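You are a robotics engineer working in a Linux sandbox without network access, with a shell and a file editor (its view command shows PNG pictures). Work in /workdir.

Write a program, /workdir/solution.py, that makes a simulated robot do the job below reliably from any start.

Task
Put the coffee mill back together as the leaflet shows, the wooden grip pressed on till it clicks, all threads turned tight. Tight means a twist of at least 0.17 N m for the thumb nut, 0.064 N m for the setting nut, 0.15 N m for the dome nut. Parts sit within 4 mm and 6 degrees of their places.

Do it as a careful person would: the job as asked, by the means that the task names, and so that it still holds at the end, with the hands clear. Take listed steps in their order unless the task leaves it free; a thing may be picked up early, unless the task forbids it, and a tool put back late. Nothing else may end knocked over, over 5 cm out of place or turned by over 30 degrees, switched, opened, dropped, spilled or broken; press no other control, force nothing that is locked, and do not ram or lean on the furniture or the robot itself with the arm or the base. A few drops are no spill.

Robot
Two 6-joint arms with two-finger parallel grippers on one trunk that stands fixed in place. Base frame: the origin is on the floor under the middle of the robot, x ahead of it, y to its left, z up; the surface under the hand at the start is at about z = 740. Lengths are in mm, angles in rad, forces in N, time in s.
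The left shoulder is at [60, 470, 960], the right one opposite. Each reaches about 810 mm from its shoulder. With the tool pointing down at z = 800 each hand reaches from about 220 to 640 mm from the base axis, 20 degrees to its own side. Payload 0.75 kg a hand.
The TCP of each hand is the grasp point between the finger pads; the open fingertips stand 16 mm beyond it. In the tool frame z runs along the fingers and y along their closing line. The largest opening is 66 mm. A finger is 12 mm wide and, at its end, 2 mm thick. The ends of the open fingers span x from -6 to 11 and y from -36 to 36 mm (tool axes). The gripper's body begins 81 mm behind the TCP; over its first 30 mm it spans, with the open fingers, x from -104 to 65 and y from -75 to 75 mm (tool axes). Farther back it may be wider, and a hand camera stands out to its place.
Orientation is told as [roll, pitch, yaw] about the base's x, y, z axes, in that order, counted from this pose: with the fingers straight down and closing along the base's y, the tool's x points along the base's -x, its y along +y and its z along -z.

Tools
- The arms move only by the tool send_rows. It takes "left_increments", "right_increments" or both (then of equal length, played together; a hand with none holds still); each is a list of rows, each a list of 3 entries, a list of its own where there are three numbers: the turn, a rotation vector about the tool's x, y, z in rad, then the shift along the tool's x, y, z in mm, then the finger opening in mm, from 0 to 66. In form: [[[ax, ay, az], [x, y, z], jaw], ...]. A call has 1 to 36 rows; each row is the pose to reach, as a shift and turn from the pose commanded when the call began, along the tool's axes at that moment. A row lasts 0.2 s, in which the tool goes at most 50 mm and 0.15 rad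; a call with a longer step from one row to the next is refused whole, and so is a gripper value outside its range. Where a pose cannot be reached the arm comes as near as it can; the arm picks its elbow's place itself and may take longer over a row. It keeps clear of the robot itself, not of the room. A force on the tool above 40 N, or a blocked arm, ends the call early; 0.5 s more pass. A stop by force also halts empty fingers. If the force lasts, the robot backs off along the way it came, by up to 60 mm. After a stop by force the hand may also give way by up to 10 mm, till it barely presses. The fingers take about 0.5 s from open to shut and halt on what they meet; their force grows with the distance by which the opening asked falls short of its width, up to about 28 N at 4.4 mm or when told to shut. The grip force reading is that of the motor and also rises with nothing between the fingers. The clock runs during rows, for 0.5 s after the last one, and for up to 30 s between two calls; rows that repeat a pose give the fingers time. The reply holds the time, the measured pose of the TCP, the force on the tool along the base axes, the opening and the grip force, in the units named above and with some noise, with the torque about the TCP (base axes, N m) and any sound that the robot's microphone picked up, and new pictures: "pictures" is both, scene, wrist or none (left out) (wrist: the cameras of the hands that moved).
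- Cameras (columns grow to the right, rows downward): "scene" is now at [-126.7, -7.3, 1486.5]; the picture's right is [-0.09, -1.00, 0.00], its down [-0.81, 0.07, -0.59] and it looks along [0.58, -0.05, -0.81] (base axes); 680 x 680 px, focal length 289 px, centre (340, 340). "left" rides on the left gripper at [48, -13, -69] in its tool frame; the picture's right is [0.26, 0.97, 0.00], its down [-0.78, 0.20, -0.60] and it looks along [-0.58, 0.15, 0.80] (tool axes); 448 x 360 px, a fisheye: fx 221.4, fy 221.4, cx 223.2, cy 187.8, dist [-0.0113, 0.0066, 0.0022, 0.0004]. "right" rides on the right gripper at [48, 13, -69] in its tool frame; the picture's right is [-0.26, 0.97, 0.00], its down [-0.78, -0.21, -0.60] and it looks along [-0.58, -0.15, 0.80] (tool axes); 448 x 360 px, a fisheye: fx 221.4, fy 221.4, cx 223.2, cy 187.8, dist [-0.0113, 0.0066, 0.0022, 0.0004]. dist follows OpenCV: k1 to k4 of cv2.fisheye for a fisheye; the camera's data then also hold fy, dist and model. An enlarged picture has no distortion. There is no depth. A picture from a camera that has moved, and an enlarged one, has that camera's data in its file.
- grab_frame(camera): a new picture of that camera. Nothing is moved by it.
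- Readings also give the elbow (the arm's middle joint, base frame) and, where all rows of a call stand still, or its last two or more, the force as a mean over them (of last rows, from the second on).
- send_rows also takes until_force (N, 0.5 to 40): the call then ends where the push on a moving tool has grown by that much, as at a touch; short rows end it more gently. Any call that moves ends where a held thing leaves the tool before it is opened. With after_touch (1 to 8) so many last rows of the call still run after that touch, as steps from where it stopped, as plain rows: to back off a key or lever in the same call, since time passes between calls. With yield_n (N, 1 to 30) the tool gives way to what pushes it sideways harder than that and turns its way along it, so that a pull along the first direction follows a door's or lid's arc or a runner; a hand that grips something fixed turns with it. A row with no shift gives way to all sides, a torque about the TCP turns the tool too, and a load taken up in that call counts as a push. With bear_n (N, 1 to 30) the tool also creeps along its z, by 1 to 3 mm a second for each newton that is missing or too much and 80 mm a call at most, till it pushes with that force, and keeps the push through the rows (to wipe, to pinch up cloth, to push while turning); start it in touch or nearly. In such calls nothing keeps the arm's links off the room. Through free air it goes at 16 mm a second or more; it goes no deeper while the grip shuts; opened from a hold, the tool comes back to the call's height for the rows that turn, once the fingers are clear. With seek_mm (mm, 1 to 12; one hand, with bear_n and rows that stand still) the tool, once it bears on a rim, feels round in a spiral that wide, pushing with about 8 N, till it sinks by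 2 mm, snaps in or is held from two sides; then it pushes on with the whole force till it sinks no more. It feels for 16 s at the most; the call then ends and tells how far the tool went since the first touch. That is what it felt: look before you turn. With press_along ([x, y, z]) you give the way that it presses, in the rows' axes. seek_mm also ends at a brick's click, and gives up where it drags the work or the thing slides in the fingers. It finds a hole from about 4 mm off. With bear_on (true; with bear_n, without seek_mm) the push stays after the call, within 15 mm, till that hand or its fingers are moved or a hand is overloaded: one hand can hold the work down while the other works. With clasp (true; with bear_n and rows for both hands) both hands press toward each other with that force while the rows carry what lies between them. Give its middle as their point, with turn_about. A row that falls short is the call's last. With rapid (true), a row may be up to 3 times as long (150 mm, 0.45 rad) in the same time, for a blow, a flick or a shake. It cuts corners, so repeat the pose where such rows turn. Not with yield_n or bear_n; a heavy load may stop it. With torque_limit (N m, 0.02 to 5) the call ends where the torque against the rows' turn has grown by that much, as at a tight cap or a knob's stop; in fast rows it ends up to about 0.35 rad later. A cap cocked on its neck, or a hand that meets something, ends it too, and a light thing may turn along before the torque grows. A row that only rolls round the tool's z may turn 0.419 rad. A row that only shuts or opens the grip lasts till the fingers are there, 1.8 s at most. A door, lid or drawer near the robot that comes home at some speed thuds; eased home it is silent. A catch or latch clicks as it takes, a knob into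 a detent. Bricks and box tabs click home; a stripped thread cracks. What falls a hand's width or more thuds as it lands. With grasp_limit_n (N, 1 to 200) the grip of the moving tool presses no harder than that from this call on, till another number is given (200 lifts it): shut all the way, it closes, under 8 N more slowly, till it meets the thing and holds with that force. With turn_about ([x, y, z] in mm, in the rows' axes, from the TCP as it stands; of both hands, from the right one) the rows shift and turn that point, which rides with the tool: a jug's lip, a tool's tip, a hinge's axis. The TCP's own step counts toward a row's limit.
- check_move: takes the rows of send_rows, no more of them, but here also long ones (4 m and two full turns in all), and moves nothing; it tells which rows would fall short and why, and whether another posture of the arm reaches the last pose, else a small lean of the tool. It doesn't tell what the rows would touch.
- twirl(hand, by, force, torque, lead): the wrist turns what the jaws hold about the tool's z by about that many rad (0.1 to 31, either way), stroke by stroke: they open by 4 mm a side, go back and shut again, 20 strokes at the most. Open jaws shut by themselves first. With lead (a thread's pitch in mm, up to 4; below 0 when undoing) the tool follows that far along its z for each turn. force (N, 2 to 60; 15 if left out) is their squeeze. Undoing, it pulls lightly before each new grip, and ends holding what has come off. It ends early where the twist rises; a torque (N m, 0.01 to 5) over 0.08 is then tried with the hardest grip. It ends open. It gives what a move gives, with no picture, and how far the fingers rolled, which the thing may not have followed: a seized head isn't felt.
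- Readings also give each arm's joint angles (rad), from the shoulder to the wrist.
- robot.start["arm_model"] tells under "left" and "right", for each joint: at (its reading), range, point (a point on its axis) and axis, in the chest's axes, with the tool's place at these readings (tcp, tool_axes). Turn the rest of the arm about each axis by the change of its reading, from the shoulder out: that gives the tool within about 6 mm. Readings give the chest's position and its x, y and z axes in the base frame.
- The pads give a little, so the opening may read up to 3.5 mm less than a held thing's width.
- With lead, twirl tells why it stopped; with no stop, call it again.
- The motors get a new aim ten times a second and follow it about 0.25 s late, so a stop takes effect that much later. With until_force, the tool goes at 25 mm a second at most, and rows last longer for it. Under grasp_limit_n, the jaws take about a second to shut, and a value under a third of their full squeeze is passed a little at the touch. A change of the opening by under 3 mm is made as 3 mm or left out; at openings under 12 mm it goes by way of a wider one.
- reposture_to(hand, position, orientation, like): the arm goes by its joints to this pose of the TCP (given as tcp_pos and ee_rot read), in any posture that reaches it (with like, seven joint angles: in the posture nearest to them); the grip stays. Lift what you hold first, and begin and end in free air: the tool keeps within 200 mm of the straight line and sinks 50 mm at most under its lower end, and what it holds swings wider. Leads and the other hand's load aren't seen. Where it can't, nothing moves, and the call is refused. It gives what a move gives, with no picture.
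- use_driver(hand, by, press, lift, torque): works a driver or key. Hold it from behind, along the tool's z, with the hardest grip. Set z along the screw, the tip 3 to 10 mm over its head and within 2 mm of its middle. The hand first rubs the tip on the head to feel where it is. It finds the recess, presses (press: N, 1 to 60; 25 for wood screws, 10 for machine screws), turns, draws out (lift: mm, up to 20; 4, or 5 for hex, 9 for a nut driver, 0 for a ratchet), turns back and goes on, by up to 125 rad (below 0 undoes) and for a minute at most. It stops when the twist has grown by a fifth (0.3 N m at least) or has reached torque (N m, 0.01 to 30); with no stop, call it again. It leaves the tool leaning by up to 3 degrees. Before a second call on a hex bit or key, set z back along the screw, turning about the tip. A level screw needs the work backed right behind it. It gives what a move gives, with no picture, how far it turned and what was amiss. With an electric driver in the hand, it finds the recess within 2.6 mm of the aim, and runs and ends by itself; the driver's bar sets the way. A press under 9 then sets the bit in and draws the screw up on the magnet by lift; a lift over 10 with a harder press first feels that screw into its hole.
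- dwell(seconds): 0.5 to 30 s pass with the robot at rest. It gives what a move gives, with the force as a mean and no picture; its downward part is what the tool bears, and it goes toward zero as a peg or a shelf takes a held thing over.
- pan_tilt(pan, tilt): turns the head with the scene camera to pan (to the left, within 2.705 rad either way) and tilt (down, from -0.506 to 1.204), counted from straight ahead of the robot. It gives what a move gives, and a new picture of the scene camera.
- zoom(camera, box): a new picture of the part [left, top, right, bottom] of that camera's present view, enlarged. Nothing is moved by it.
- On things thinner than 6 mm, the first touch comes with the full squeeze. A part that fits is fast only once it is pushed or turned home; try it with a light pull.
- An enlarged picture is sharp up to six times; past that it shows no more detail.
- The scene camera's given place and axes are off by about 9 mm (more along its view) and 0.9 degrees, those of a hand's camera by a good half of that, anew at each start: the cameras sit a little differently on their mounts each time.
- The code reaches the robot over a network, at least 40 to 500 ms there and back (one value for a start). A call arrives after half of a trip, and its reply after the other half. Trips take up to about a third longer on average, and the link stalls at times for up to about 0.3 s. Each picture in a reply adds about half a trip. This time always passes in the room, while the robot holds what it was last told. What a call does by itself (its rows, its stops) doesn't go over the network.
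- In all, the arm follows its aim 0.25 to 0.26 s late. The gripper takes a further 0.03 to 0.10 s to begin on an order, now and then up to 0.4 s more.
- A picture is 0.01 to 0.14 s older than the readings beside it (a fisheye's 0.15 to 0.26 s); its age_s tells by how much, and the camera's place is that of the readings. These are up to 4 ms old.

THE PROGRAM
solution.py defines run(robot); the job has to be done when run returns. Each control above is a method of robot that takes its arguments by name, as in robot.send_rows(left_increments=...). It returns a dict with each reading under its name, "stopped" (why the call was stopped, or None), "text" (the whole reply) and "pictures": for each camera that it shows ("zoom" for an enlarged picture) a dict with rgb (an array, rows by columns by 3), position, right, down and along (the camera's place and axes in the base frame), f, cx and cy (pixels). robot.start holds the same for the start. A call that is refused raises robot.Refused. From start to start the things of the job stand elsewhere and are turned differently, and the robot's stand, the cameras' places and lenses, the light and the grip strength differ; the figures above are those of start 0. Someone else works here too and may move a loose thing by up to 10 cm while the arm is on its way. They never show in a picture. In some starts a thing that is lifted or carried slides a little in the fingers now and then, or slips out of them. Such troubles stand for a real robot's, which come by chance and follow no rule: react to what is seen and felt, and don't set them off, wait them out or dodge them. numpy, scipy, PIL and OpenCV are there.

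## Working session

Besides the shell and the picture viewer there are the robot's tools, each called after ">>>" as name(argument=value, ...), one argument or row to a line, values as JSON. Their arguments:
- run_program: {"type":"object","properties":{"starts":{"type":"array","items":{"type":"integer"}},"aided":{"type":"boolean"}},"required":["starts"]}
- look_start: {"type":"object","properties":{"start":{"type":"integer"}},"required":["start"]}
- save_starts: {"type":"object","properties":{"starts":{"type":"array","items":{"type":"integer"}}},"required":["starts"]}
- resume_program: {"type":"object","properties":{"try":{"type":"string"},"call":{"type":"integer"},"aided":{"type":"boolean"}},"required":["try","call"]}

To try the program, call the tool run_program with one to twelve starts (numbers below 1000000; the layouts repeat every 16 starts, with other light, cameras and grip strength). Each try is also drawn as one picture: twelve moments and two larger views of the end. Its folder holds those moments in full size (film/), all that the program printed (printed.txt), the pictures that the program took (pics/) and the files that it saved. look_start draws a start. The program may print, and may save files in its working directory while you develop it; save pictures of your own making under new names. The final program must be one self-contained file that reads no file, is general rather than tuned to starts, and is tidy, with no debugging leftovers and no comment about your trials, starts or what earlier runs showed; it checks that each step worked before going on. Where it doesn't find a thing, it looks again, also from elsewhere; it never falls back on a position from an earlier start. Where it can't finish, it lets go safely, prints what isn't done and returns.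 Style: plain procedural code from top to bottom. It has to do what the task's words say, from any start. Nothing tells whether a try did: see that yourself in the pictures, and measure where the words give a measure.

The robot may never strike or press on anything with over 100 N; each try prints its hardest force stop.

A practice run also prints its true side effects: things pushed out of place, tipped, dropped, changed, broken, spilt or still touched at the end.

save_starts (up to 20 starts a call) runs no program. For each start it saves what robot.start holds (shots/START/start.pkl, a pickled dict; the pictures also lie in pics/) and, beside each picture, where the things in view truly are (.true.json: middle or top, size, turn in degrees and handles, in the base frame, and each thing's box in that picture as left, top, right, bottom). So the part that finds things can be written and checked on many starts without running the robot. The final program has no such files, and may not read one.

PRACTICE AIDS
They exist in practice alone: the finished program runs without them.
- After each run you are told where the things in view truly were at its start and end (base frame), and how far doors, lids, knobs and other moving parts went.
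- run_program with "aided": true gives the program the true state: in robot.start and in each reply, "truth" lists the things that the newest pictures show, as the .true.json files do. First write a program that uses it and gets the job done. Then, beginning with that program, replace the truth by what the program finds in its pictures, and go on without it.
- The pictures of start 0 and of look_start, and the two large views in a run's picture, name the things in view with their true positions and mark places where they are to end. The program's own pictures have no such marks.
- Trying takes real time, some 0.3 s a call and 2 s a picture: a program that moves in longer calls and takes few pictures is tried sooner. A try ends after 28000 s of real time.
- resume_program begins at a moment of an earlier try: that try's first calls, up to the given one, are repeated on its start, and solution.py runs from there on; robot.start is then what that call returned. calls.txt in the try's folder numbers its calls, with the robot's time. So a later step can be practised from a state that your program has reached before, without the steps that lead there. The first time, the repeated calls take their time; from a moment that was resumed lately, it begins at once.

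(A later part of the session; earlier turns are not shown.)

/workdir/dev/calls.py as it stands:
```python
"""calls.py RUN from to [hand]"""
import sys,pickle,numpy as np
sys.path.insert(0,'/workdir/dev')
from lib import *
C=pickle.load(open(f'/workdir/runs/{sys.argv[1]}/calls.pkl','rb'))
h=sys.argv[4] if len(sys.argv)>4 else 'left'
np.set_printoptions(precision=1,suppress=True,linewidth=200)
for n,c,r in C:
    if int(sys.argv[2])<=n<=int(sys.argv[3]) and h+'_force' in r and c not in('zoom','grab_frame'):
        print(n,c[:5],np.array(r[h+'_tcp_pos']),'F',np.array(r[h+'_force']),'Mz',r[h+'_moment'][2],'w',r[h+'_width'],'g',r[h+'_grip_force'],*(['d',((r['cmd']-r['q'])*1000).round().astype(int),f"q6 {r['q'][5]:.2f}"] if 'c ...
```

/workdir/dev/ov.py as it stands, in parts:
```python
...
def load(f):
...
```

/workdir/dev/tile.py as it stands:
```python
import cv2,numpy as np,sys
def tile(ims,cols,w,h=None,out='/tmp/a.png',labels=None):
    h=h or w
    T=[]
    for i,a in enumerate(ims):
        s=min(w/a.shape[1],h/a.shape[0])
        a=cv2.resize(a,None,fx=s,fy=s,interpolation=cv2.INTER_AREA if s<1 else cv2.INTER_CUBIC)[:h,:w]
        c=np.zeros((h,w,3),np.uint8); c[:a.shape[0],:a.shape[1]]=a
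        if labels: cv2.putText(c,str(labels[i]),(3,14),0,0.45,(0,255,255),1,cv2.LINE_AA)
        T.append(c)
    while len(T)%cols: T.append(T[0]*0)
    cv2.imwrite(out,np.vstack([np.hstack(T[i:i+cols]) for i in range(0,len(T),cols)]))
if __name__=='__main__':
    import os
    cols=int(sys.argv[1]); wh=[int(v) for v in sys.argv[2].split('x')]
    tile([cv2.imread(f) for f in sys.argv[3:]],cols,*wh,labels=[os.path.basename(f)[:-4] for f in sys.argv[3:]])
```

>>> run_program(
  starts=[0,1,2,3,4,6,7,9],
  aided=true,
)

```text
start 0: the program ran to its end; ended at 660 s after 383 calls; force stops 0; side effects: none; picture: runs/049_start0/film.png
truly, at the start (base frame, mm): mill case middle [587.0, -48.0, 812.0], turned -91.0 degrees; grounds tray middle [486.0, 79.0, 757.0], turned -75.0 degrees; top board middle [671.0, 154.0, 754.0], turned -108.0 degrees; burr ring middle [544.0, -182.0, 752.0], turned -63.0 degrees; burr spindle middle [472.0, -231.0, 797.0], turned -118.0 degrees; red hopper middle [645.0, -235.0, 756.0], turned -97.0 degrees; iron bridge middle [391.0, -112.0, 753.0], turned -98.0 degrees; white spacer middle [524.0, 191.0, 746.0], turned -58.0 degrees; mill crank middle [338.0, -104.0, 761.0], turned -98.0 degrees; brass collar middle [510.0, -338.0, 744.0], turned -81.0 degrees; thumb nut middle [385.0, 69.0, 746.0], turned -109.0 degrees; thumb nut middle [412.0, 189.0, 746.0], turned -99.0 degrees; setting nut middle [578.0, 271.0, 745.0], turned -91.0 degrees; dome nut middle [566.0, -308.0, 749.0], turned -69.0 degrees; wooden grip middle [619.0, -355.0, 759.0], turned -96.0 degrees; bridge rest middle [364.0, -108.0, 745.0], turned -98.0 degrees
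truly, at the end (base frame, mm): mill case middle [257.0, 40.0, 812.0], turned 0.0 degrees; grounds tray middle [486.0, 77.0, 757.0], turned -73.0 degrees; top board middle [603.0, 155.0, 751.0], turned -136.0 degrees; burr ring middle [526.0, -192.0, 752.0], turned -62.0 degrees; burr spindle middle [469.0, -233.0, 797.0], turned -118.0 degrees; red hopper middle [626.0, -191.0, 756.0], turned -97.0 degrees; iron bridge middle [391.0, -111.0, 753.0], turned -99.0 degrees; white spacer middle [508.0, 171.0, 746.0], turned -61.0 degrees; mill crank middle [337.0, -106.0, 761.0], turned -99.0 degrees; thumb nut middle [322.0, 205.0, 746.0], turned 21.0 degrees; thumb nut middle [347.0, 138.0, 746.0], turned -101.0 degrees; setting nut middle [541.0, 209.0, 745.0], turned -101.0 degrees; dome nut middle [410.0, 16.0, 749.0], turned -45.0 degrees; wooden grip middle [716.0, -334.0, 753.0], turned -94.0 degrees; blue xylophone bar middle [445.0, 440.0, 745.0], turned -92.0 degrees; red xylophone bar middle [501.0, 440.0, 745.0], turned -87.0 degrees
gri h78 z-5 t78; cra h112 z10 t0; bri h47 z10 t0; spi h86 z0 t0; rin h184 z0 t0; hop h82 z0 t0; thu h59 z0 t0; thu h113 z0 t0; spa h86 z0 t0; set h105 z0 t0; col h65 z0 t0; dom h112 z0 t0; boa h141 z0 t7
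calls 383 cpu 25 MB 282

start 1: the program ran to its end; ended at 654 s after 394 calls; force stops 0; side effects: none; picture: runs/049_start1/film.png
truly, at the start (base frame, mm): mill case middle [631.0, -57.0, 812.0], turned -97.0 degrees; grounds tray middle [433.0, 22.0, 757.0], turned -96.0 degrees; top board middle [702.0, 142.0, 754.0], turned -65.0 degrees; burr ring middle [531.0, -198.0, 752.0], turned -88.0 degrees; burr spindle middle [490.0, -138.0, 797.0], turned -92.0 degrees; red hopper middle [648.0, -217.0, 756.0], turned -101.0 degrees; iron bridge middle [417.0, -140.0, 753.0], turned -99.0 degrees; white spacer middle [492.0, 95.0, 746.0], turned -60.0 degrees; mill crank middle [364.0, -131.0, 761.0], turned -99.0 degrees; brass collar middle [462.0, -251.0, 744.0], turned -98.0 degrees; thumb nut middle [400.0, 142.0, 746.0], turned -90.0 degrees; thumb nut middle [506.0, 246.0, 746.0], turned -57.0 degrees; setting nut middle [610.0, 271.0, 745.0], turned -105.0 degrees; dome nut middle [552.0, -293.0, 749.0], turned -67.0 degrees; wooden grip middle [643.0, -317.0, 759.0], turned -92.0 degrees; bridge rest middle [391.0, -136.0, 745.0], turned -99.0 degrees
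truly, at the end (base frame, mm): mill case middle [257.0, 1.0, 812.0], turned 1.0 degrees; grounds tray middle [314.0, 221.0, 757.0], turned -29.0 degrees; top board middle [570.0, 69.0, 744.0], turned -80.0 degrees; burr ring middle [535.0, -194.0, 752.0], turned -96.0 degrees; burr spindle middle [457.0, -132.0, 797.0], turned -89.0 degrees; red hopper middle [593.0, -150.0, 756.0], turned -83.0 degrees; iron bridge middle [398.0, -123.0, 753.0], turned -102.0 degrees; white spacer middle [470.0, 77.0, 746.0], turned -64.0 degrees; mill crank middle [352.0, -132.0, 761.0], turned -114.0 degrees; brass collar middle [464.0, -251.0, 744.0], turned -98.0 degrees; thumb nut middle [382.0, 90.0, 746.0], turned -100.0 degrees; thumb nut middle [484.0, 204.0, 746.0], turned -67.0 degrees; setting nut middle [596.0, 242.0, 745.0], turned -107.0 degrees; dome nut middle [558.0, -285.0, 752.0], turned -72.0 degrees; wooden grip middle [551.0, -235.0, 753.0], turned -68.0 degrees; blue xylophone bar middle [445.0, 440.0, 745.0], turned -92.0 degrees
gri h131 z-10 t76; crank: the crank does not sit in the fingers as it should; bri h112 z10 t180; spi h175 z0 t0; rin h72 z0 t0; hop h111 z0 t0; thu h113 z0 t0; thu h83 z0 t0; spa h96 z0 t0; set h82 z0 t0; col h74 z0 t0; dom h128 z-5 t90; boa h161 z0 t0
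calls 394 cpu 27 MB 284

start 2: the program ran to its end; ended at 671 s after 368 calls; force stops 0; side effects: none; picture: runs/049_start2/film.png
truly, at the start (base frame, mm): mill case middle [613.0, -54.0, 812.0], turned -96.0 degrees; grounds tray middle [397.0, 10.0, 757.0], turned -90.0 degrees; top board middle [652.0, 161.0, 754.0], turned -74.0 degrees; burr ring middle [575.0, -182.0, 752.0], turned -120.0 degrees; burr spindle middle [554.0, -264.0, 797.0], turned -82.0 degrees; red hopper middle [676.0, -207.0, 756.0], turned -84.0 degrees; iron bridge middle [498.0, -115.0, 753.0], turned -96.0 degrees; white spacer middle [551.0, 168.0, 746.0], turned -92.0 degrees; mill crank middle [444.0, -109.0, 761.0], turned -96.0 degrees; brass collar middle [466.0, -366.0, 744.0], turned -89.0 degrees; thumb nut middle [426.0, 77.0, 746.0], turned -59.0 degrees; thumb nut middle [331.0, 108.0, 746.0], turned -122.0 degrees; setting nut middle [552.0, 274.0, 745.0], turned -106.0 degrees; dome nut middle [445.0, -201.0, 749.0], turned -108.0 degrees; wooden grip middle [578.0, -352.0, 759.0], turned -110.0 degrees; bridge rest middle [471.0, -112.0, 745.0], turned -96.0 degrees
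truly, at the end (base frame, mm): mill case middle [260.0, 3.0, 812.0], turned 1.0 degrees; grounds tray middle [299.0, 200.0, 757.0], turned -29.0 degrees; top board middle [652.0, 164.0, 754.0], turned -73.0 degrees; burr ring middle [564.0, -190.0, 752.0], turned -115.0 degrees; burr spindle middle [499.0, -199.0, 797.0], turned -73.0 degrees; red hopper middle [616.0, -133.0, 756.0], turned -175.0 degrees; iron bridge middle [430.0, -58.0, 743.0], turned -141.0 degrees; white spacer middle [482.0, 96.0, 746.0], turned -125.0 degrees; mill crank middle [347.0, -79.0, 749.0], turned -98.0 degrees; brass collar middle [425.0, -150.0, 744.0], turned -74.0 degrees; thumb nut middle [420.0, 77.0, 746.0], turned -68.0 degrees; thumb nut middle [373.0, 100.0, 746.0], turned -24.0 degrees; setting nut middle [553.0, 275.0, 745.0], turned -106.0 degrees; dome nut middle [404.0, -115.0, 749.0], turned -70.0 degrees; wooden grip middle [588.0, -309.0, 753.0], turned -67.0 degrees; blue xylophone bar middle [445.0, 440.0, 745.0], turned -92.0 degrees
gri h163 z-10 t76; cra h153 z-2 t90; bri h122 z0 t0; spi h179 z0 t0; rin h170 z0 t0; hop h119 z0 t0; thu h116 z0 t0; thu h186 z0 t0; spa h133 z0 t0; set h71 z0 t0; col h147 z0 t0; dom h131 z0 t0; boa h101 z10 t0
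calls 368 cpu 23 MB 282

start 3: the program ran to its end; ended at 752 s after 347 calls; force stops 0; side effects: none; picture: runs/049_start3/film.png
truly, at the start (base frame, mm): mill case middle [645.0, -58.0, 812.0], turned -100.0 degrees; grounds tray middle [484.0, 92.0, 757.0], turned -81.0 degrees; top board middle [660.0, 106.0, 754.0], turned -85.0 degrees; burr ring middle [574.0, -189.0, 752.0], turned -89.0 degrees; burr spindle middle [578.0, -248.0, 797.0], turned -74.0 degrees; red hopper middle [672.0, -227.0, 756.0], turned -94.0 degrees; iron bridge middle [492.0, -149.0, 753.0], turned -62.0 degrees; white spacer middle [524.0, 161.0, 746.0], turned -100.0 degrees; mill crank middle [444.0, -173.0, 761.0], turned -62.0 degrees; brass collar middle [414.0, -328.0, 744.0], turned -66.0 degrees; thumb nut middle [588.0, 244.0, 746.0], turned -98.0 degrees; thumb nut middle [429.0, 261.0, 746.0], turned -58.0 degrees; setting nut middle [526.0, 248.0, 745.0], turned -71.0 degrees; dome nut middle [568.0, -348.0, 749.0], turned -77.0 degrees; wooden grip middle [577.0, -299.0, 759.0], turned -69.0 degrees; bridge rest middle [468.0, -161.0, 745.0], turned -62.0 degrees
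truly, at the end (base frame, mm): mill case middle [266.0, 0.0, 812.0], turned -1.0 degrees; grounds tray middle [484.0, 92.0, 757.0], turned -81.0 degrees; top board middle [645.0, 108.0, 754.0], turned -87.0 degrees; burr ring middle [575.0, -193.0, 752.0], turned -71.0 degrees; burr spindle middle [548.0, -148.0, 749.0], turned -39.0 degrees; red hopper middle [680.0, -221.0, 756.0], turned -93.0 degrees; iron bridge middle [478.0, -129.0, 753.0], turned -76.0 degrees; white spacer middle [529.0, 166.0, 747.0], turned -143.0 degrees; mill crank middle [400.0, -71.0, 751.0], turned -47.0 degrees; brass collar middle [414.0, -319.0, 744.0], turned -69.0 degrees; thumb nut middle [587.0, 244.0, 746.0], turned -91.0 degrees; thumb nut middle [431.0, 245.0, 746.0], turned -62.0 degrees; setting nut middle [462.0, 135.0, 745.0], turned -88.0 degrees; dome nut middle [567.0, -331.0, 749.0], turned -76.0 degrees; wooden grip middle [719.0, -303.0, 753.0], turned -86.0 degrees; blue xylophone bar middle [445.0, 440.0, 745.0], turned -92.0 degrees
Setback: stopped in row 19 (right hand): the held thing left the tool; the commanded pose is now the measured one.
gri h153 z-10 t76; cra h132 z0 t0; bri h87 z10 t0; spi h205 z-16 t96; rin h73 z0 t0; hop h100 z0 t0; thu h60 z0 t0; thu h121 z0 t0; spa h64 z-3 t90; set h137 z0 t0; col h53 z0 t0; dom h75 z0 t0; boa h179 z10 t0
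calls 347 cpu 20 MB 283

start 4: the program ran to its end; ended at 610 s after 331 calls; force stops 0; side effects: mill spindle was dropped, not set down; mill bridge was dropped, not set down; mill board was dropped, not set down; picture: runs/049_start4/film.png
truly, at the start (base frame, mm): mill case middle [645.0, -56.0, 812.0], turned -79.0 degrees; grounds tray middle [451.0, 58.0, 757.0], turned -60.0 degrees; top board middle [705.0, 136.0, 754.0], turned -94.0 degrees; burr ring middle [482.0, -67.0, 752.0], turned -74.0 degrees; burr spindle middle [568.0, -271.0, 797.0], turned -84.0 degrees; red hopper middle [657.0, -211.0, 756.0], turned -65.0 degrees; iron bridge middle [448.0, -215.0, 753.0], turned -123.0 degrees; white spacer middle [502.0, 156.0, 746.0], turned -85.0 degrees; mill crank middle [402.0, -185.0, 761.0], turned -123.0 degrees; brass collar middle [465.0, -308.0, 744.0], turned -78.0 degrees; thumb nut middle [545.0, 232.0, 746.0], turned -67.0 degrees; thumb nut middle [446.0, 259.0, 746.0], turned -91.0 degrees; setting nut middle [595.0, 153.0, 745.0], turned -96.0 degrees; dome nut middle [627.0, -378.0, 749.0], turned -73.0 degrees; wooden grip middle [695.0, -347.0, 759.0], turned -81.0 degrees; bridge rest middle [425.0, -201.0, 745.0], turned -123.0 degrees
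truly, at the end (base frame, mm): mill case middle [263.0, 0.0, 812.0], turned 1.0 degrees; grounds tray middle [451.0, 58.0, 757.0], turned -60.0 degrees; top board middle [706.0, 135.0, 754.0], turned -95.0 degrees; burr ring middle [490.0, -83.0, 763.0], turned -55.0 degrees; burr spindle middle [540.0, -257.0, 797.0], turned -82.0 degrees; red hopper middle [619.0, -176.0, 756.0], turned -69.0 degrees; iron bridge middle [386.0, -93.0, 743.0], turned -161.0 degrees; mill crank middle [380.0, -140.0, 751.0], turned 172.0 degrees; brass collar middle [463.0, -248.0, 748.0], turned 169.0 degrees; thumb nut middle [545.0, 229.0, 746.0], turned -67.0 degrees; thumb nut middle [399.0, 152.0, 746.0], turned -101.0 degrees; setting nut middle [565.0, 121.0, 745.0], turned -101.0 degrees; dome nut middle [610.0, -383.0, 749.0], turned -73.0 degrees; wooden grip middle [498.0, -148.0, 753.0], turned -63.0 degrees; blue xylophone bar middle [445.0, 440.0, 745.0], turned -92.0 degrees; red xylophone bar middle [501.0, 440.0, 745.0], turned -87.0 degrees
gri h147 z-10 t76; cra h131 z0 t0; bri h164 z0 t180; spi h179 z0 t0; rin h170 z-9 t73; hop h66 z0 t0; thu h75 z0 t0; thu h98 z0 t0; spa h112 z0 t0; set h85 z0 t0; col h109 z-3 t90; dom h125 z0 t0; boa h180 z10 t0
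calls 331 cpu 18 MB 283

start 6: the program ran to its end; ended at 545 s after 330 calls; force stops 0; side effects: mill ring was dropped, not set down; mill spindle was dropped, not set down; mill board was dropped, not set down; picture: runs/049_start6/film.png
truly, at the start (base frame, mm): mill case middle [658.0, -57.0, 812.0], turned -92.0 degrees; grounds tray middle [462.0, 29.0, 757.0], turned -84.0 degrees; top board middle [692.0, 156.0, 754.0], turned -88.0 degrees; burr ring middle [538.0, -196.0, 752.0], turned -70.0 degrees; burr spindle middle [521.0, -269.0, 797.0], turned -58.0 degrees; red hopper middle [641.0, -196.0, 756.0], turned -77.0 degrees; iron bridge middle [427.0, -162.0, 753.0], turned -56.0 degrees; white spacer middle [459.0, 127.0, 746.0], turned -79.0 degrees; mill crank middle [382.0, -192.0, 761.0], turned -56.0 degrees; brass collar middle [564.0, -404.0, 744.0], turned -124.0 degrees; thumb nut middle [396.0, 98.0, 746.0], turned -122.0 degrees; thumb nut middle [550.0, 247.0, 746.0], turned -84.0 degrees; setting nut middle [591.0, 182.0, 745.0], turned -74.0 degrees; dome nut middle [518.0, -325.0, 749.0], turned -59.0 degrees; wooden grip middle [653.0, -345.0, 759.0], turned -81.0 degrees; bridge rest middle [405.0, -177.0, 745.0], turned -56.0 degrees
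truly, at the end (base frame, mm): mill case middle [262.0, 2.0, 812.0], turned -1.0 degrees; grounds tray middle [461.0, 29.0, 757.0], turned -84.0 degrees; top board middle [602.0, 51.0, 760.0], turned -135.0 degrees; burr ring middle [524.0, -201.0, 752.0], turned -71.0 degrees; burr spindle middle [451.0, -286.0, 749.0], turned -77.0 degrees; red hopper middle [445.0, -153.0, 762.0], turned -10.0 degrees; iron bridge middle [412.0, -120.0, 743.0], turned -18.0 degrees; white spacer middle [460.0, 128.0, 746.0], turned -79.0 degrees; mill crank middle [372.0, -90.0, 751.0], turned -13.0 degrees; brass collar middle [564.0, -381.0, 744.0], turned -122.0 degrees; thumb nut middle [370.0, 49.0, 746.0], turned -127.0 degrees; thumb nut middle [537.0, 225.0, 746.0], turned -80.0 degrees; setting nut middle [508.0, 94.0, 745.0], turned -85.0 degrees; dome nut middle [515.0, -312.0, 749.0], turned -57.0 degrees; wooden grip middle [652.0, -345.0, 759.0], turned -82.0 degrees; blue xylophone bar middle [445.0, 440.0, 745.0], turned -92.0 degrees
gri h66 z0 t0; cra h146 z0 t0; bri h97 z0 t163; spi h134 z-14 t96; rin h209 z0 t0; hop h130 z-2 t172; thu h139 z0 t0; thu h127 z0 t0; spa h64 z0 t0; set h132 z0 t0; col h74 z0 t0; dom h71 z0 t0; boa h163 z0 t11
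calls 330 cpu 18 MB 282

start 7: the program ran to its end; ended at 795 s after 373 calls; force stops 0; side effects: none; picture: runs/049_start7/film.png
truly, at the start (base frame, mm): mill case middle [647.0, -65.0, 812.0], turned -94.0 degrees; grounds tray middle [426.0, -20.0, 757.0], turned -82.0 degrees; top board middle [679.0, 136.0, 754.0], turned -60.0 degrees; burr ring middle [541.0, -180.0, 752.0], turned -93.0 degrees; burr spindle middle [586.0, -254.0, 797.0], turned -100.0 degrees; red hopper middle [672.0, -222.0, 756.0], turned -74.0 degrees; iron bridge middle [459.0, -195.0, 753.0], turned -81.0 degrees; white spacer middle [536.0, 55.0, 746.0], turned -104.0 degrees; mill crank middle [406.0, -202.0, 761.0], turned -81.0 degrees; brass collar middle [546.0, -251.0, 744.0], turned -87.0 degrees; thumb nut middle [565.0, 256.0, 746.0], turned -85.0 degrees; thumb nut middle [328.0, 146.0, 746.0], turned -54.0 degrees; setting nut middle [557.0, 146.0, 745.0], turned -108.0 degrees; dome nut middle [551.0, -338.0, 749.0], turned -80.0 degrees; wooden grip middle [704.0, -336.0, 759.0], turned -85.0 degrees; bridge rest middle [433.0, -199.0, 745.0], turned -81.0 degrees
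truly, at the end (base frame, mm): mill case middle [261.0, 0.0, 812.0], turned 0.0 degrees; grounds tray middle [457.0, -21.0, 757.0], turned 0.0 degrees; top board middle [399.0, 155.0, 744.0], turned -156.0 degrees; burr ring middle [515.0, -185.0, 752.0], turned -92.0 degrees; burr spindle middle [586.0, -253.0, 797.0], turned -99.0 degrees; red hopper middle [601.0, -164.0, 756.0], turned -64.0 degrees; iron bridge middle [440.0, -159.0, 752.0], turned -76.0 degrees; white spacer middle [518.0, 41.0, 746.0], turned -105.0 degrees; mill crank middle [385.0, -97.0, 751.0], turned -43.0 degrees; thumb nut middle [553.0, 234.0, 746.0], turned -79.0 degrees; thumb nut middle [333.0, 117.0, 746.0], turned -46.0 degrees; setting nut middle [483.0, 78.0, 745.0], turned -113.0 degrees; dome nut middle [553.0, -335.0, 749.0], turned -79.0 degrees; wooden grip middle [705.0, -339.0, 759.0], turned -85.0 degrees; blue xylophone bar middle [445.0, 440.0, 745.0], turned -92.0 degrees; red xylophone bar middle [501.0, 440.0, 745.0], turned -87.0 degrees
gri h89 z0 t0; cra h110 z0 t0; bri h88 z0 t172; spi h191 z0 t0; rin h208 z0 t0; hop h103 z0 t0; thu h105 z0 t0; thu h124 z0 t0; spa h93 z0 t0; set h127 z0 t0; col h114 z0 t0; dom h100 z0 t0; boa h171 z0 t0
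calls 373 cpu 21 MB 283

start 9: the program ran to its end; ended at 608 s after 360 calls; force stops 0; side effects: none; picture: runs/049_start9/film.png
truly, at the start (base frame, mm): mill case middle [648.0, -47.0, 812.0], turned -96.0 degrees; grounds tray middle [482.0, 36.0, 757.0], turned -108.0 degrees; top board middle [643.0, 123.0, 754.0], turned -80.0 degrees; burr ring middle [573.0, -170.0, 752.0], turned -111.0 degrees; burr spindle middle [566.0, -247.0, 797.0], turned -126.0 degrees; red hopper middle [679.0, -197.0, 756.0], turned -91.0 degrees; iron bridge middle [411.0, -118.0, 753.0], turned -78.0 degrees; white spacer middle [441.0, 122.0, 746.0], turned -88.0 degrees; mill crank middle [358.0, -128.0, 761.0], turned -78.0 degrees; brass collar middle [517.0, -272.0, 744.0], turned -97.0 degrees; thumb nut middle [371.0, 39.0, 746.0], turned -59.0 degrees; thumb nut middle [438.0, 173.0, 746.0], turned -93.0 degrees; setting nut middle [540.0, 234.0, 745.0], turned -55.0 degrees; dome nut middle [446.0, -229.0, 749.0], turned -98.0 degrees; wooden grip middle [543.0, -333.0, 759.0], turned -68.0 degrees; red wound bobbin middle [390.0, -810.0, 746.0], turned -90.0 degrees
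truly, at the end (base frame, mm): mill case middle [263.0, 28.0, 812.0], turned 1.0 degrees; grounds tray middle [482.0, 36.0, 757.0], turned -107.0 degrees; top board middle [591.0, 93.0, 764.0], turned -94.0 degrees; burr ring middle [503.0, -334.0, 752.0], turned -169.0 degrees; burr spindle middle [556.0, -113.0, 749.0], turned 103.0 degrees; red hopper middle [695.0, -190.0, 756.0], turned -90.0 degrees; iron bridge middle [404.0, -106.0, 753.0], turned -86.0 degrees; white spacer middle [460.0, 110.0, 747.0], turned -167.0 degrees; mill crank middle [362.0, -83.0, 759.0], turned -100.0 degrees; brass collar middle [477.0, -187.0, 744.0], turned -119.0 degrees; thumb nut middle [309.0, 135.0, 746.0], turned -99.0 degrees; thumb nut middle [396.0, 97.0, 746.0], turned -105.0 degrees; setting nut middle [484.0, 142.0, 745.0], turned -106.0 degrees; dome nut middle [437.0, -152.0, 755.0], turned -112.0 degrees; wooden grip middle [188.0, -659.0, 749.0], turned 41.0 degrees; blue xylophone bar middle [445.0, 440.0, 745.0], turned -92.0 degrees
gri h140 z0 t0; cra h132 z0 t10; bri h74 z10 t0; spi h169 z-12 t96; rin h209 z0 t0; hop h128 z0 t0; thu h133 z0 t0; thu h119 z0 t0; spa h120 z-3 t90; set h124 z0 t0; col h94 z0 t0; dom h97 z-3 t37; boa h148 z3 t11
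calls 360 cpu 22 MB 282
```

```bash
cd /workdir
grep -B4 MISHAP runs/049_start3/log.txt | cut -c1-170; grep -h "\] load \|take .* crank" runs/049*/log.txt | cut -c1-170; grep CHECK runs/049_start0/log.txt | cut -c10-200
```

```text
[57 128s] locate right True 0.67/361 moved [ 2.6 -2.   3.5] case [644.3 -50.2 743.5] y-10 ERR[-0.7  7.8  3.6] dy-0.0 t0.0/0
[65 143s] glide True -1.2 at0 [-2.6 -1.1 -1.1] end [-2.6 -1.1 -1.1  2.6]
[69 148s] take right case [590.8 -47.7 833.1] az80/t50 miss [ 0.6  0.2  0.  -0.5  0.2  0.1] w 7.6
[73 163s] NEWS send_rows ['stopped in row 19 (right hand): the held thing left the tool; the commanded pose is now the measured one']
[74 164s] MISHAP stopped in row 19 (right hand): the held thing left the tool; the commanded pose is now the measured one
[141 221s] load 0.84/168 [ 0.5  0.  -0.3 -0.1  0.4  0.7] grip [ 628.9 -347.5  782. ] y-0 ERR[8.9 7.5 1.5] dy0.0 t0.1/0
[155 248s] take right crank [347.6 -62.4 770.3] az53/t24 miss [ 0.1 -0.1 -0.4  0.2 -0.1 -0.3] w 18.0
[157 251s] load 0.75/168 [-0.4 -0.5  0.7 -0.3  0.7  1.4] crank [348.7 -61.4 788. ] y-8 ERR[ 6.4  4.8 -1.2] dy0.9 t1.1/0
[142 212s] load 0.80/164 [ 0.4 -0.7 -0.8  0.4  0.6  0.1] grip [ 647.7 -319.7  781.3] y0 ERR[ 2.7 -3.6 -0.2] dy0.0 t0.2/0
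[160 242s] take right crank [376.  -92.6 766.4] az51/t1 miss [-0.5 -0.2  2.5  0.  -0.6  0.2] w 17.6
[162 244s] load 0.38/170 [ 0.1 -0.5 -0.8 -0.1 -0.7  0.5] crank [376.7 -92.4 789.7] y-9 ERR[14.5 -3.3 -2.4] dy15.1 t1.0/0
[172 280s] load 0.90/162 [-0.2 -0.2 -1.6  0.1  0.4 -0.4] grip [ 578.  -353.8  781.7] y0 ERR[ 0.1 -1.9 -0.8] dy-0.0 t0.5/0
[188 310s] take right crank [449.5 -69.6 764.2] az-95/t-0 miss [ 0.9  0.4  1.9 -0.   0.  -0. ] w 17.8
[190 313s] load 0.82/226 [-1.9 -0.8 -3.4 -0.2  0.4 -0. ] crank [449.6 -68.9 788.3] y-5 ERR[ 0.8 -0.1 -1.6] dy-0.5 t0.7/0
[141 273s] load 0.78/147 [ 0.4 -0.4 -1.9  0.6  0.   0.5] grip [ 579.1 -290.8  781.2] y-0 ERR[2.  7.3 1.7] dy0.0 t0.4/0
[156 307s] take right crank [ 424.2 -131.1  770. ] az-62/t-12 miss [ 0.8  0.8  0.7 -0.5  0.2  0.5] w 17.1
[158 310s] load 0.85/223 [-1.9  0.5  0.3 -1.1 -0.5  0.8] crank [ 425.3 -133.1  787.7] y27 ERR[ 0.   5.9 -0.5] dy0.1 t1.2/0
[118 187s] load 0.72/162 [-0.6 -0.1 -0.7  0.4 -2.4 -0.1] grip [ 694.6 -350.6  777.2] y-0 ERR[-2.3 -3.4 -1.3] dy0.0 t2.9/0
[133 216s] take right crank [ 424.8 -154.6  768.8] az57/t-12 miss [-0.8 -0.3  1.5 -0.1 -0.2 -0.1] w 16.4
[135 218s] load 0.81/224 [-3.2 -0.4 -2.5  1.9  0.8 -0.1] crank [ 428.5 -149.7  790.1] y-32 ERR[ 1.4 -1.7  0.8] dy-0.2 t1.6/0
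[126 177s] load 0.84/156 [ 1.2 -0.1 -0.7 -0.5  0.2 -1.1] grip [ 655.7 -343.4  779.3] y1 ERR[ 3.7  1.4 -0.2] dy-0.0 t0.4/1
[141 202s] take right crank [ 364.5 -160.8  766.7] az-55/t0 miss [-0.3 -0.2  1.5  0.1 -0.2 -0.1] w 17.8
[143 205s] load 0.86/230 [ 0.2 -0.3 -1.4 -0.6 -0.   0.1] crank [ 361.9 -160.2  788.9] y35 ERR[ 4.3  0.6 -0.5] dy0.8 t0.4/0
[136 267s] load 0.74/166 [ 1.5 -0.1 -1.5 -0.1 -2.3 -0.5] grip [ 707.9 -337.7  779.4] y0 ERR[ 2.1  1.5 -1.1] dy0.0 t2.5/1
[152 303s] take right crank [ 402.6 -164.6  766.9] az-80/t0 miss [ 0.1  0.1  0.7  0.  -0.1 -0.1] w 17.9
[154 306s] load 0.91/82 [ 0.2 -0.8 -1.6 -0.8  0.5 -1.4] crank [ 402.7 -162.1  790. ] y11 ERR[ 3.1  0.2 -0.8] dy1.0 t0.9/0
[145 220s] load 0.85/166 [ 0.9  0.  -1.8 -0.1  1.1  0.4] grip [ 543.1 -332.7  781.3] y0 ERR[-0.8 -0.5  0.8] dy0.0 t0.7/0
[160 247s] take right crank [350.8 -92.8 766.4] az-78/t0 miss [-0.2 -0.3  0.4  0.5 -0.2  0.1] w 17.9
[162 249s] load 0.80/240 [-0.1  0.7 -0.4 -0.8 -0.1 -0.3] crank [350.5 -90.9 788.7] y12 ERR[ 0.5 -1.3 -1.5] dy-0.1 t0.5/0
] CHECK 35 -170 90 right hand would fall short: row 2 (row 2: the arm would meet the robot's body; short by 24.0 mm and 0.0 rad; no clear posture reaches the last pose from here; it does with
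] CHECK 35 -170 100 right hand would fall short: row 2 (row 2: the arm would meet the robot's body; short by 13.0 mm and 0.0 rad; no clear posture reaches the last pose from here; it does wit
] CHECK 35 -80 90 right hand would fall short: row 2 (row 2: the arm would meet the robot's body; short by 23.0 mm and 0.0 rad; no clear posture reaches the last pose from here; it does with 
] CHECK 35 -80 100 right hand would fall short: row 2 (row 2: the arm would meet the robot's body; short by 13.0 mm and 0.0 rad; no clear posture reaches the last pose from here; it does with
] CHECK 43 -170 90 right hand would fall short: row 2 (row 2: the arm would meet the robot's body; short by 27.0 mm and 0.0 rad; no clear posture reaches the last pose from here; it does with
] CHECK 43 -170 100 right hand would fall short: row 2 (row 2: the arm would meet the robot's body; short by 16.0 mm and 0.0 rad; no clear posture reaches the last pose from here; it does wit
] CHECK 43 -80 90 right hand would fall short: row 2 (row 2: the arm would meet the robot's body; short by 27.0 mm and 0.0 rad; no clear posture reaches the last pose from here; it does with 
] CHECK 43 -80 100 right hand would fall short: row 2 (row 2: the arm would meet the robot's body; short by 16.0 mm and 0.0 rad; no clear posture reaches the last pose from here; it does with
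] CHECK 49 -170 90 right hand would fall short: row 2 (row 2: the arm would meet the robot's body; short by 27.0 mm and 0.0 rad; no clear posture reaches the last pose from here; it does with
] CHECK 49 -170 100 right hand would fall short: row 2 (row 2: the arm would meet the robot's body; short by 16.0 mm and 0.0 rad; no clear posture reaches the last pose from here; it does wit
] CHECK 49 -80 90 right hand would fall short: row 2 (row 2: the arm would meet the robot's body; short by 27.0 mm and 0.0 rad; no clear posture reaches the last pose from here; it does with 
] CHECK 49 -80 100 right hand would fall short: row 2 (row 2: the arm would meet the robot's body; short by 14.0 mm and 0.0 rad; no clear posture reaches the last pose from here; it does with
```

```bash
cd /workdir && python3 - <<'E'
import pickle,glob
for run in sorted(glob.glob('runs/049*')):
    C=pickle.load(open(run+'/calls.pkl','rb')); S={}
    for n,c,r in C:
        for t in r.get('truth') or []:
            if c=='grab_frame' and t.get('tilt',0)>5:
                s=f"{t['centre'][0]:.0f},{t['centre'][1]:.0f},{t['centre'][2]:.0f}/t{t['tilt']}"
                L=S.setdefault(t['name'].split()[-1],[])
                if not L or L[-1][1]!=s: L.append((n,s))
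    print(run[-1],'; '.join(k+' '+' '.join(f'{n}:{s}' for n,s in L[:5]) for k,L in S.items()))
E
sed -n '/step 24 /,$p' runs/048_start30/log.txt | cut -c1-150 | sed -n 7,12p; python3 dev/calls.py 048_start30 1669 1673 right; python3 dev/ov.py 048_start30:loc_grip raw; python3 - <<'E'
import cv2,glob,numpy as np
a=cv2.imread('/tmp/a.png')[:448,:448]
ims=[a]
for s in (6,9):
    f=sorted(glob.glob(f'/workdir/runs/049_start{s}/pics/*scene.png'),key=lambda a:int(a.split('/')[-1].split('_')[0]))[-1]
    ims.append(cv2.resize(cv2.imread(f)[190:450,200:460],(448,448),interpolation=cv2.INTER_CUBIC))
cv2.imwrite('/tmp/a.png',np.hstack(ims))
E
```

```text
0 grip 144:716,-334,753/t78; board 383:603,155,751/t7
1 grip 145:583,-196,753/t76 243:550,-258,753/t76 342:551,-235,753/t76; bridge 200:398,-123,753/t180; nut 342:558,-285,752/t90
2 grip 175:588,-309,753/t76; crank 193:347,-79,749/t90
3 grip 144:719,-303,753/t76; spindle 193:563,-152,749/t96 213:548,-148,749/t96; spacer 276:529,166,747/t90
4 grip 121:498,-148,753/t76; bridge 157:386,-93,743/t180; ring 189:490,-83,763/t73; collar 293:463,-248,748/t90
6 bridge 163:414,-116,746/t163 211:412,-120,743/t180; spindle 179:451,-286,749/t96; hopper 211:445,-153,762/t172; board 330:602,51,760/t11
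7 bridge 173:440,-159,752/t172
9 crank 165:362,-83,759/t10; spindle 200:556,-113,749/t96; grip 200:538,-209,753/t78 217:188,-659,749/t80; spacer 287:460,110,747/t90; nut 342:437,-152,755/t37; board 360:591,93,764/t11
[1672 2730s] locate right False 0.19/108 moved [ 4.8 -2.4  3. ] grip [ 705.7 -348.5  743. ] y-0 ERR[ 43.7 -48.5   8.5] dy0.0 t0.0/76
[1676 2736s] search grip 0.40 grip [ 649.9 -299.9  740. ] y-0 ERR[-12.1   0.1   5.5] dy-0.0 t0.0/76
[1676 2736s] search grip 0.38 grip [ 649.9 -299.8  740. ] y-0 ERR[-12.1   0.2   5.5] dy0.0 t0.0/76
[1679 2736s] search grip 0.40 grip [ 649.5 -298.8  740. ] y0 ERR[-12.5   1.2   5.5] dy0.0 t0.0/76
[1679 2736s] search grip 0.40 grip [ 650.2 -300.   740. ] y-0 ERR[-11.8  -0.    5.5] dy0.0 t0.0/76
[1682 2736s] search grip 0.36 grip [ 650.8 -301.   740. ] y-0 ERR[-11.2  -1.    5.5] dy0.0 t0.0/76
1669 send_ [ 341.6 -386.3 1022.3] F [-0.9 -1.9 -0.3] Mz 0.0 w 66.1 g 0.1 d [ -3 -13  -7   5  -6  -1] q6 0.26 
1671 send_ [ 698.3 -350.2  854.9] F [-0.7 -0.3  0.2] Mz -0.01 w 42.0 g 0.1 d [ -2 -28  -7   0 -12  -1] q6 0.37 
1673 send_ [ 344.7 -386.2 1021.6] F [4.5 1.  1.7] Mz 0.03 w 42.0 g 0.0 d [  1 -23   1   3  -4   4] q6 0.26 
(448, 448, 3) 3
```

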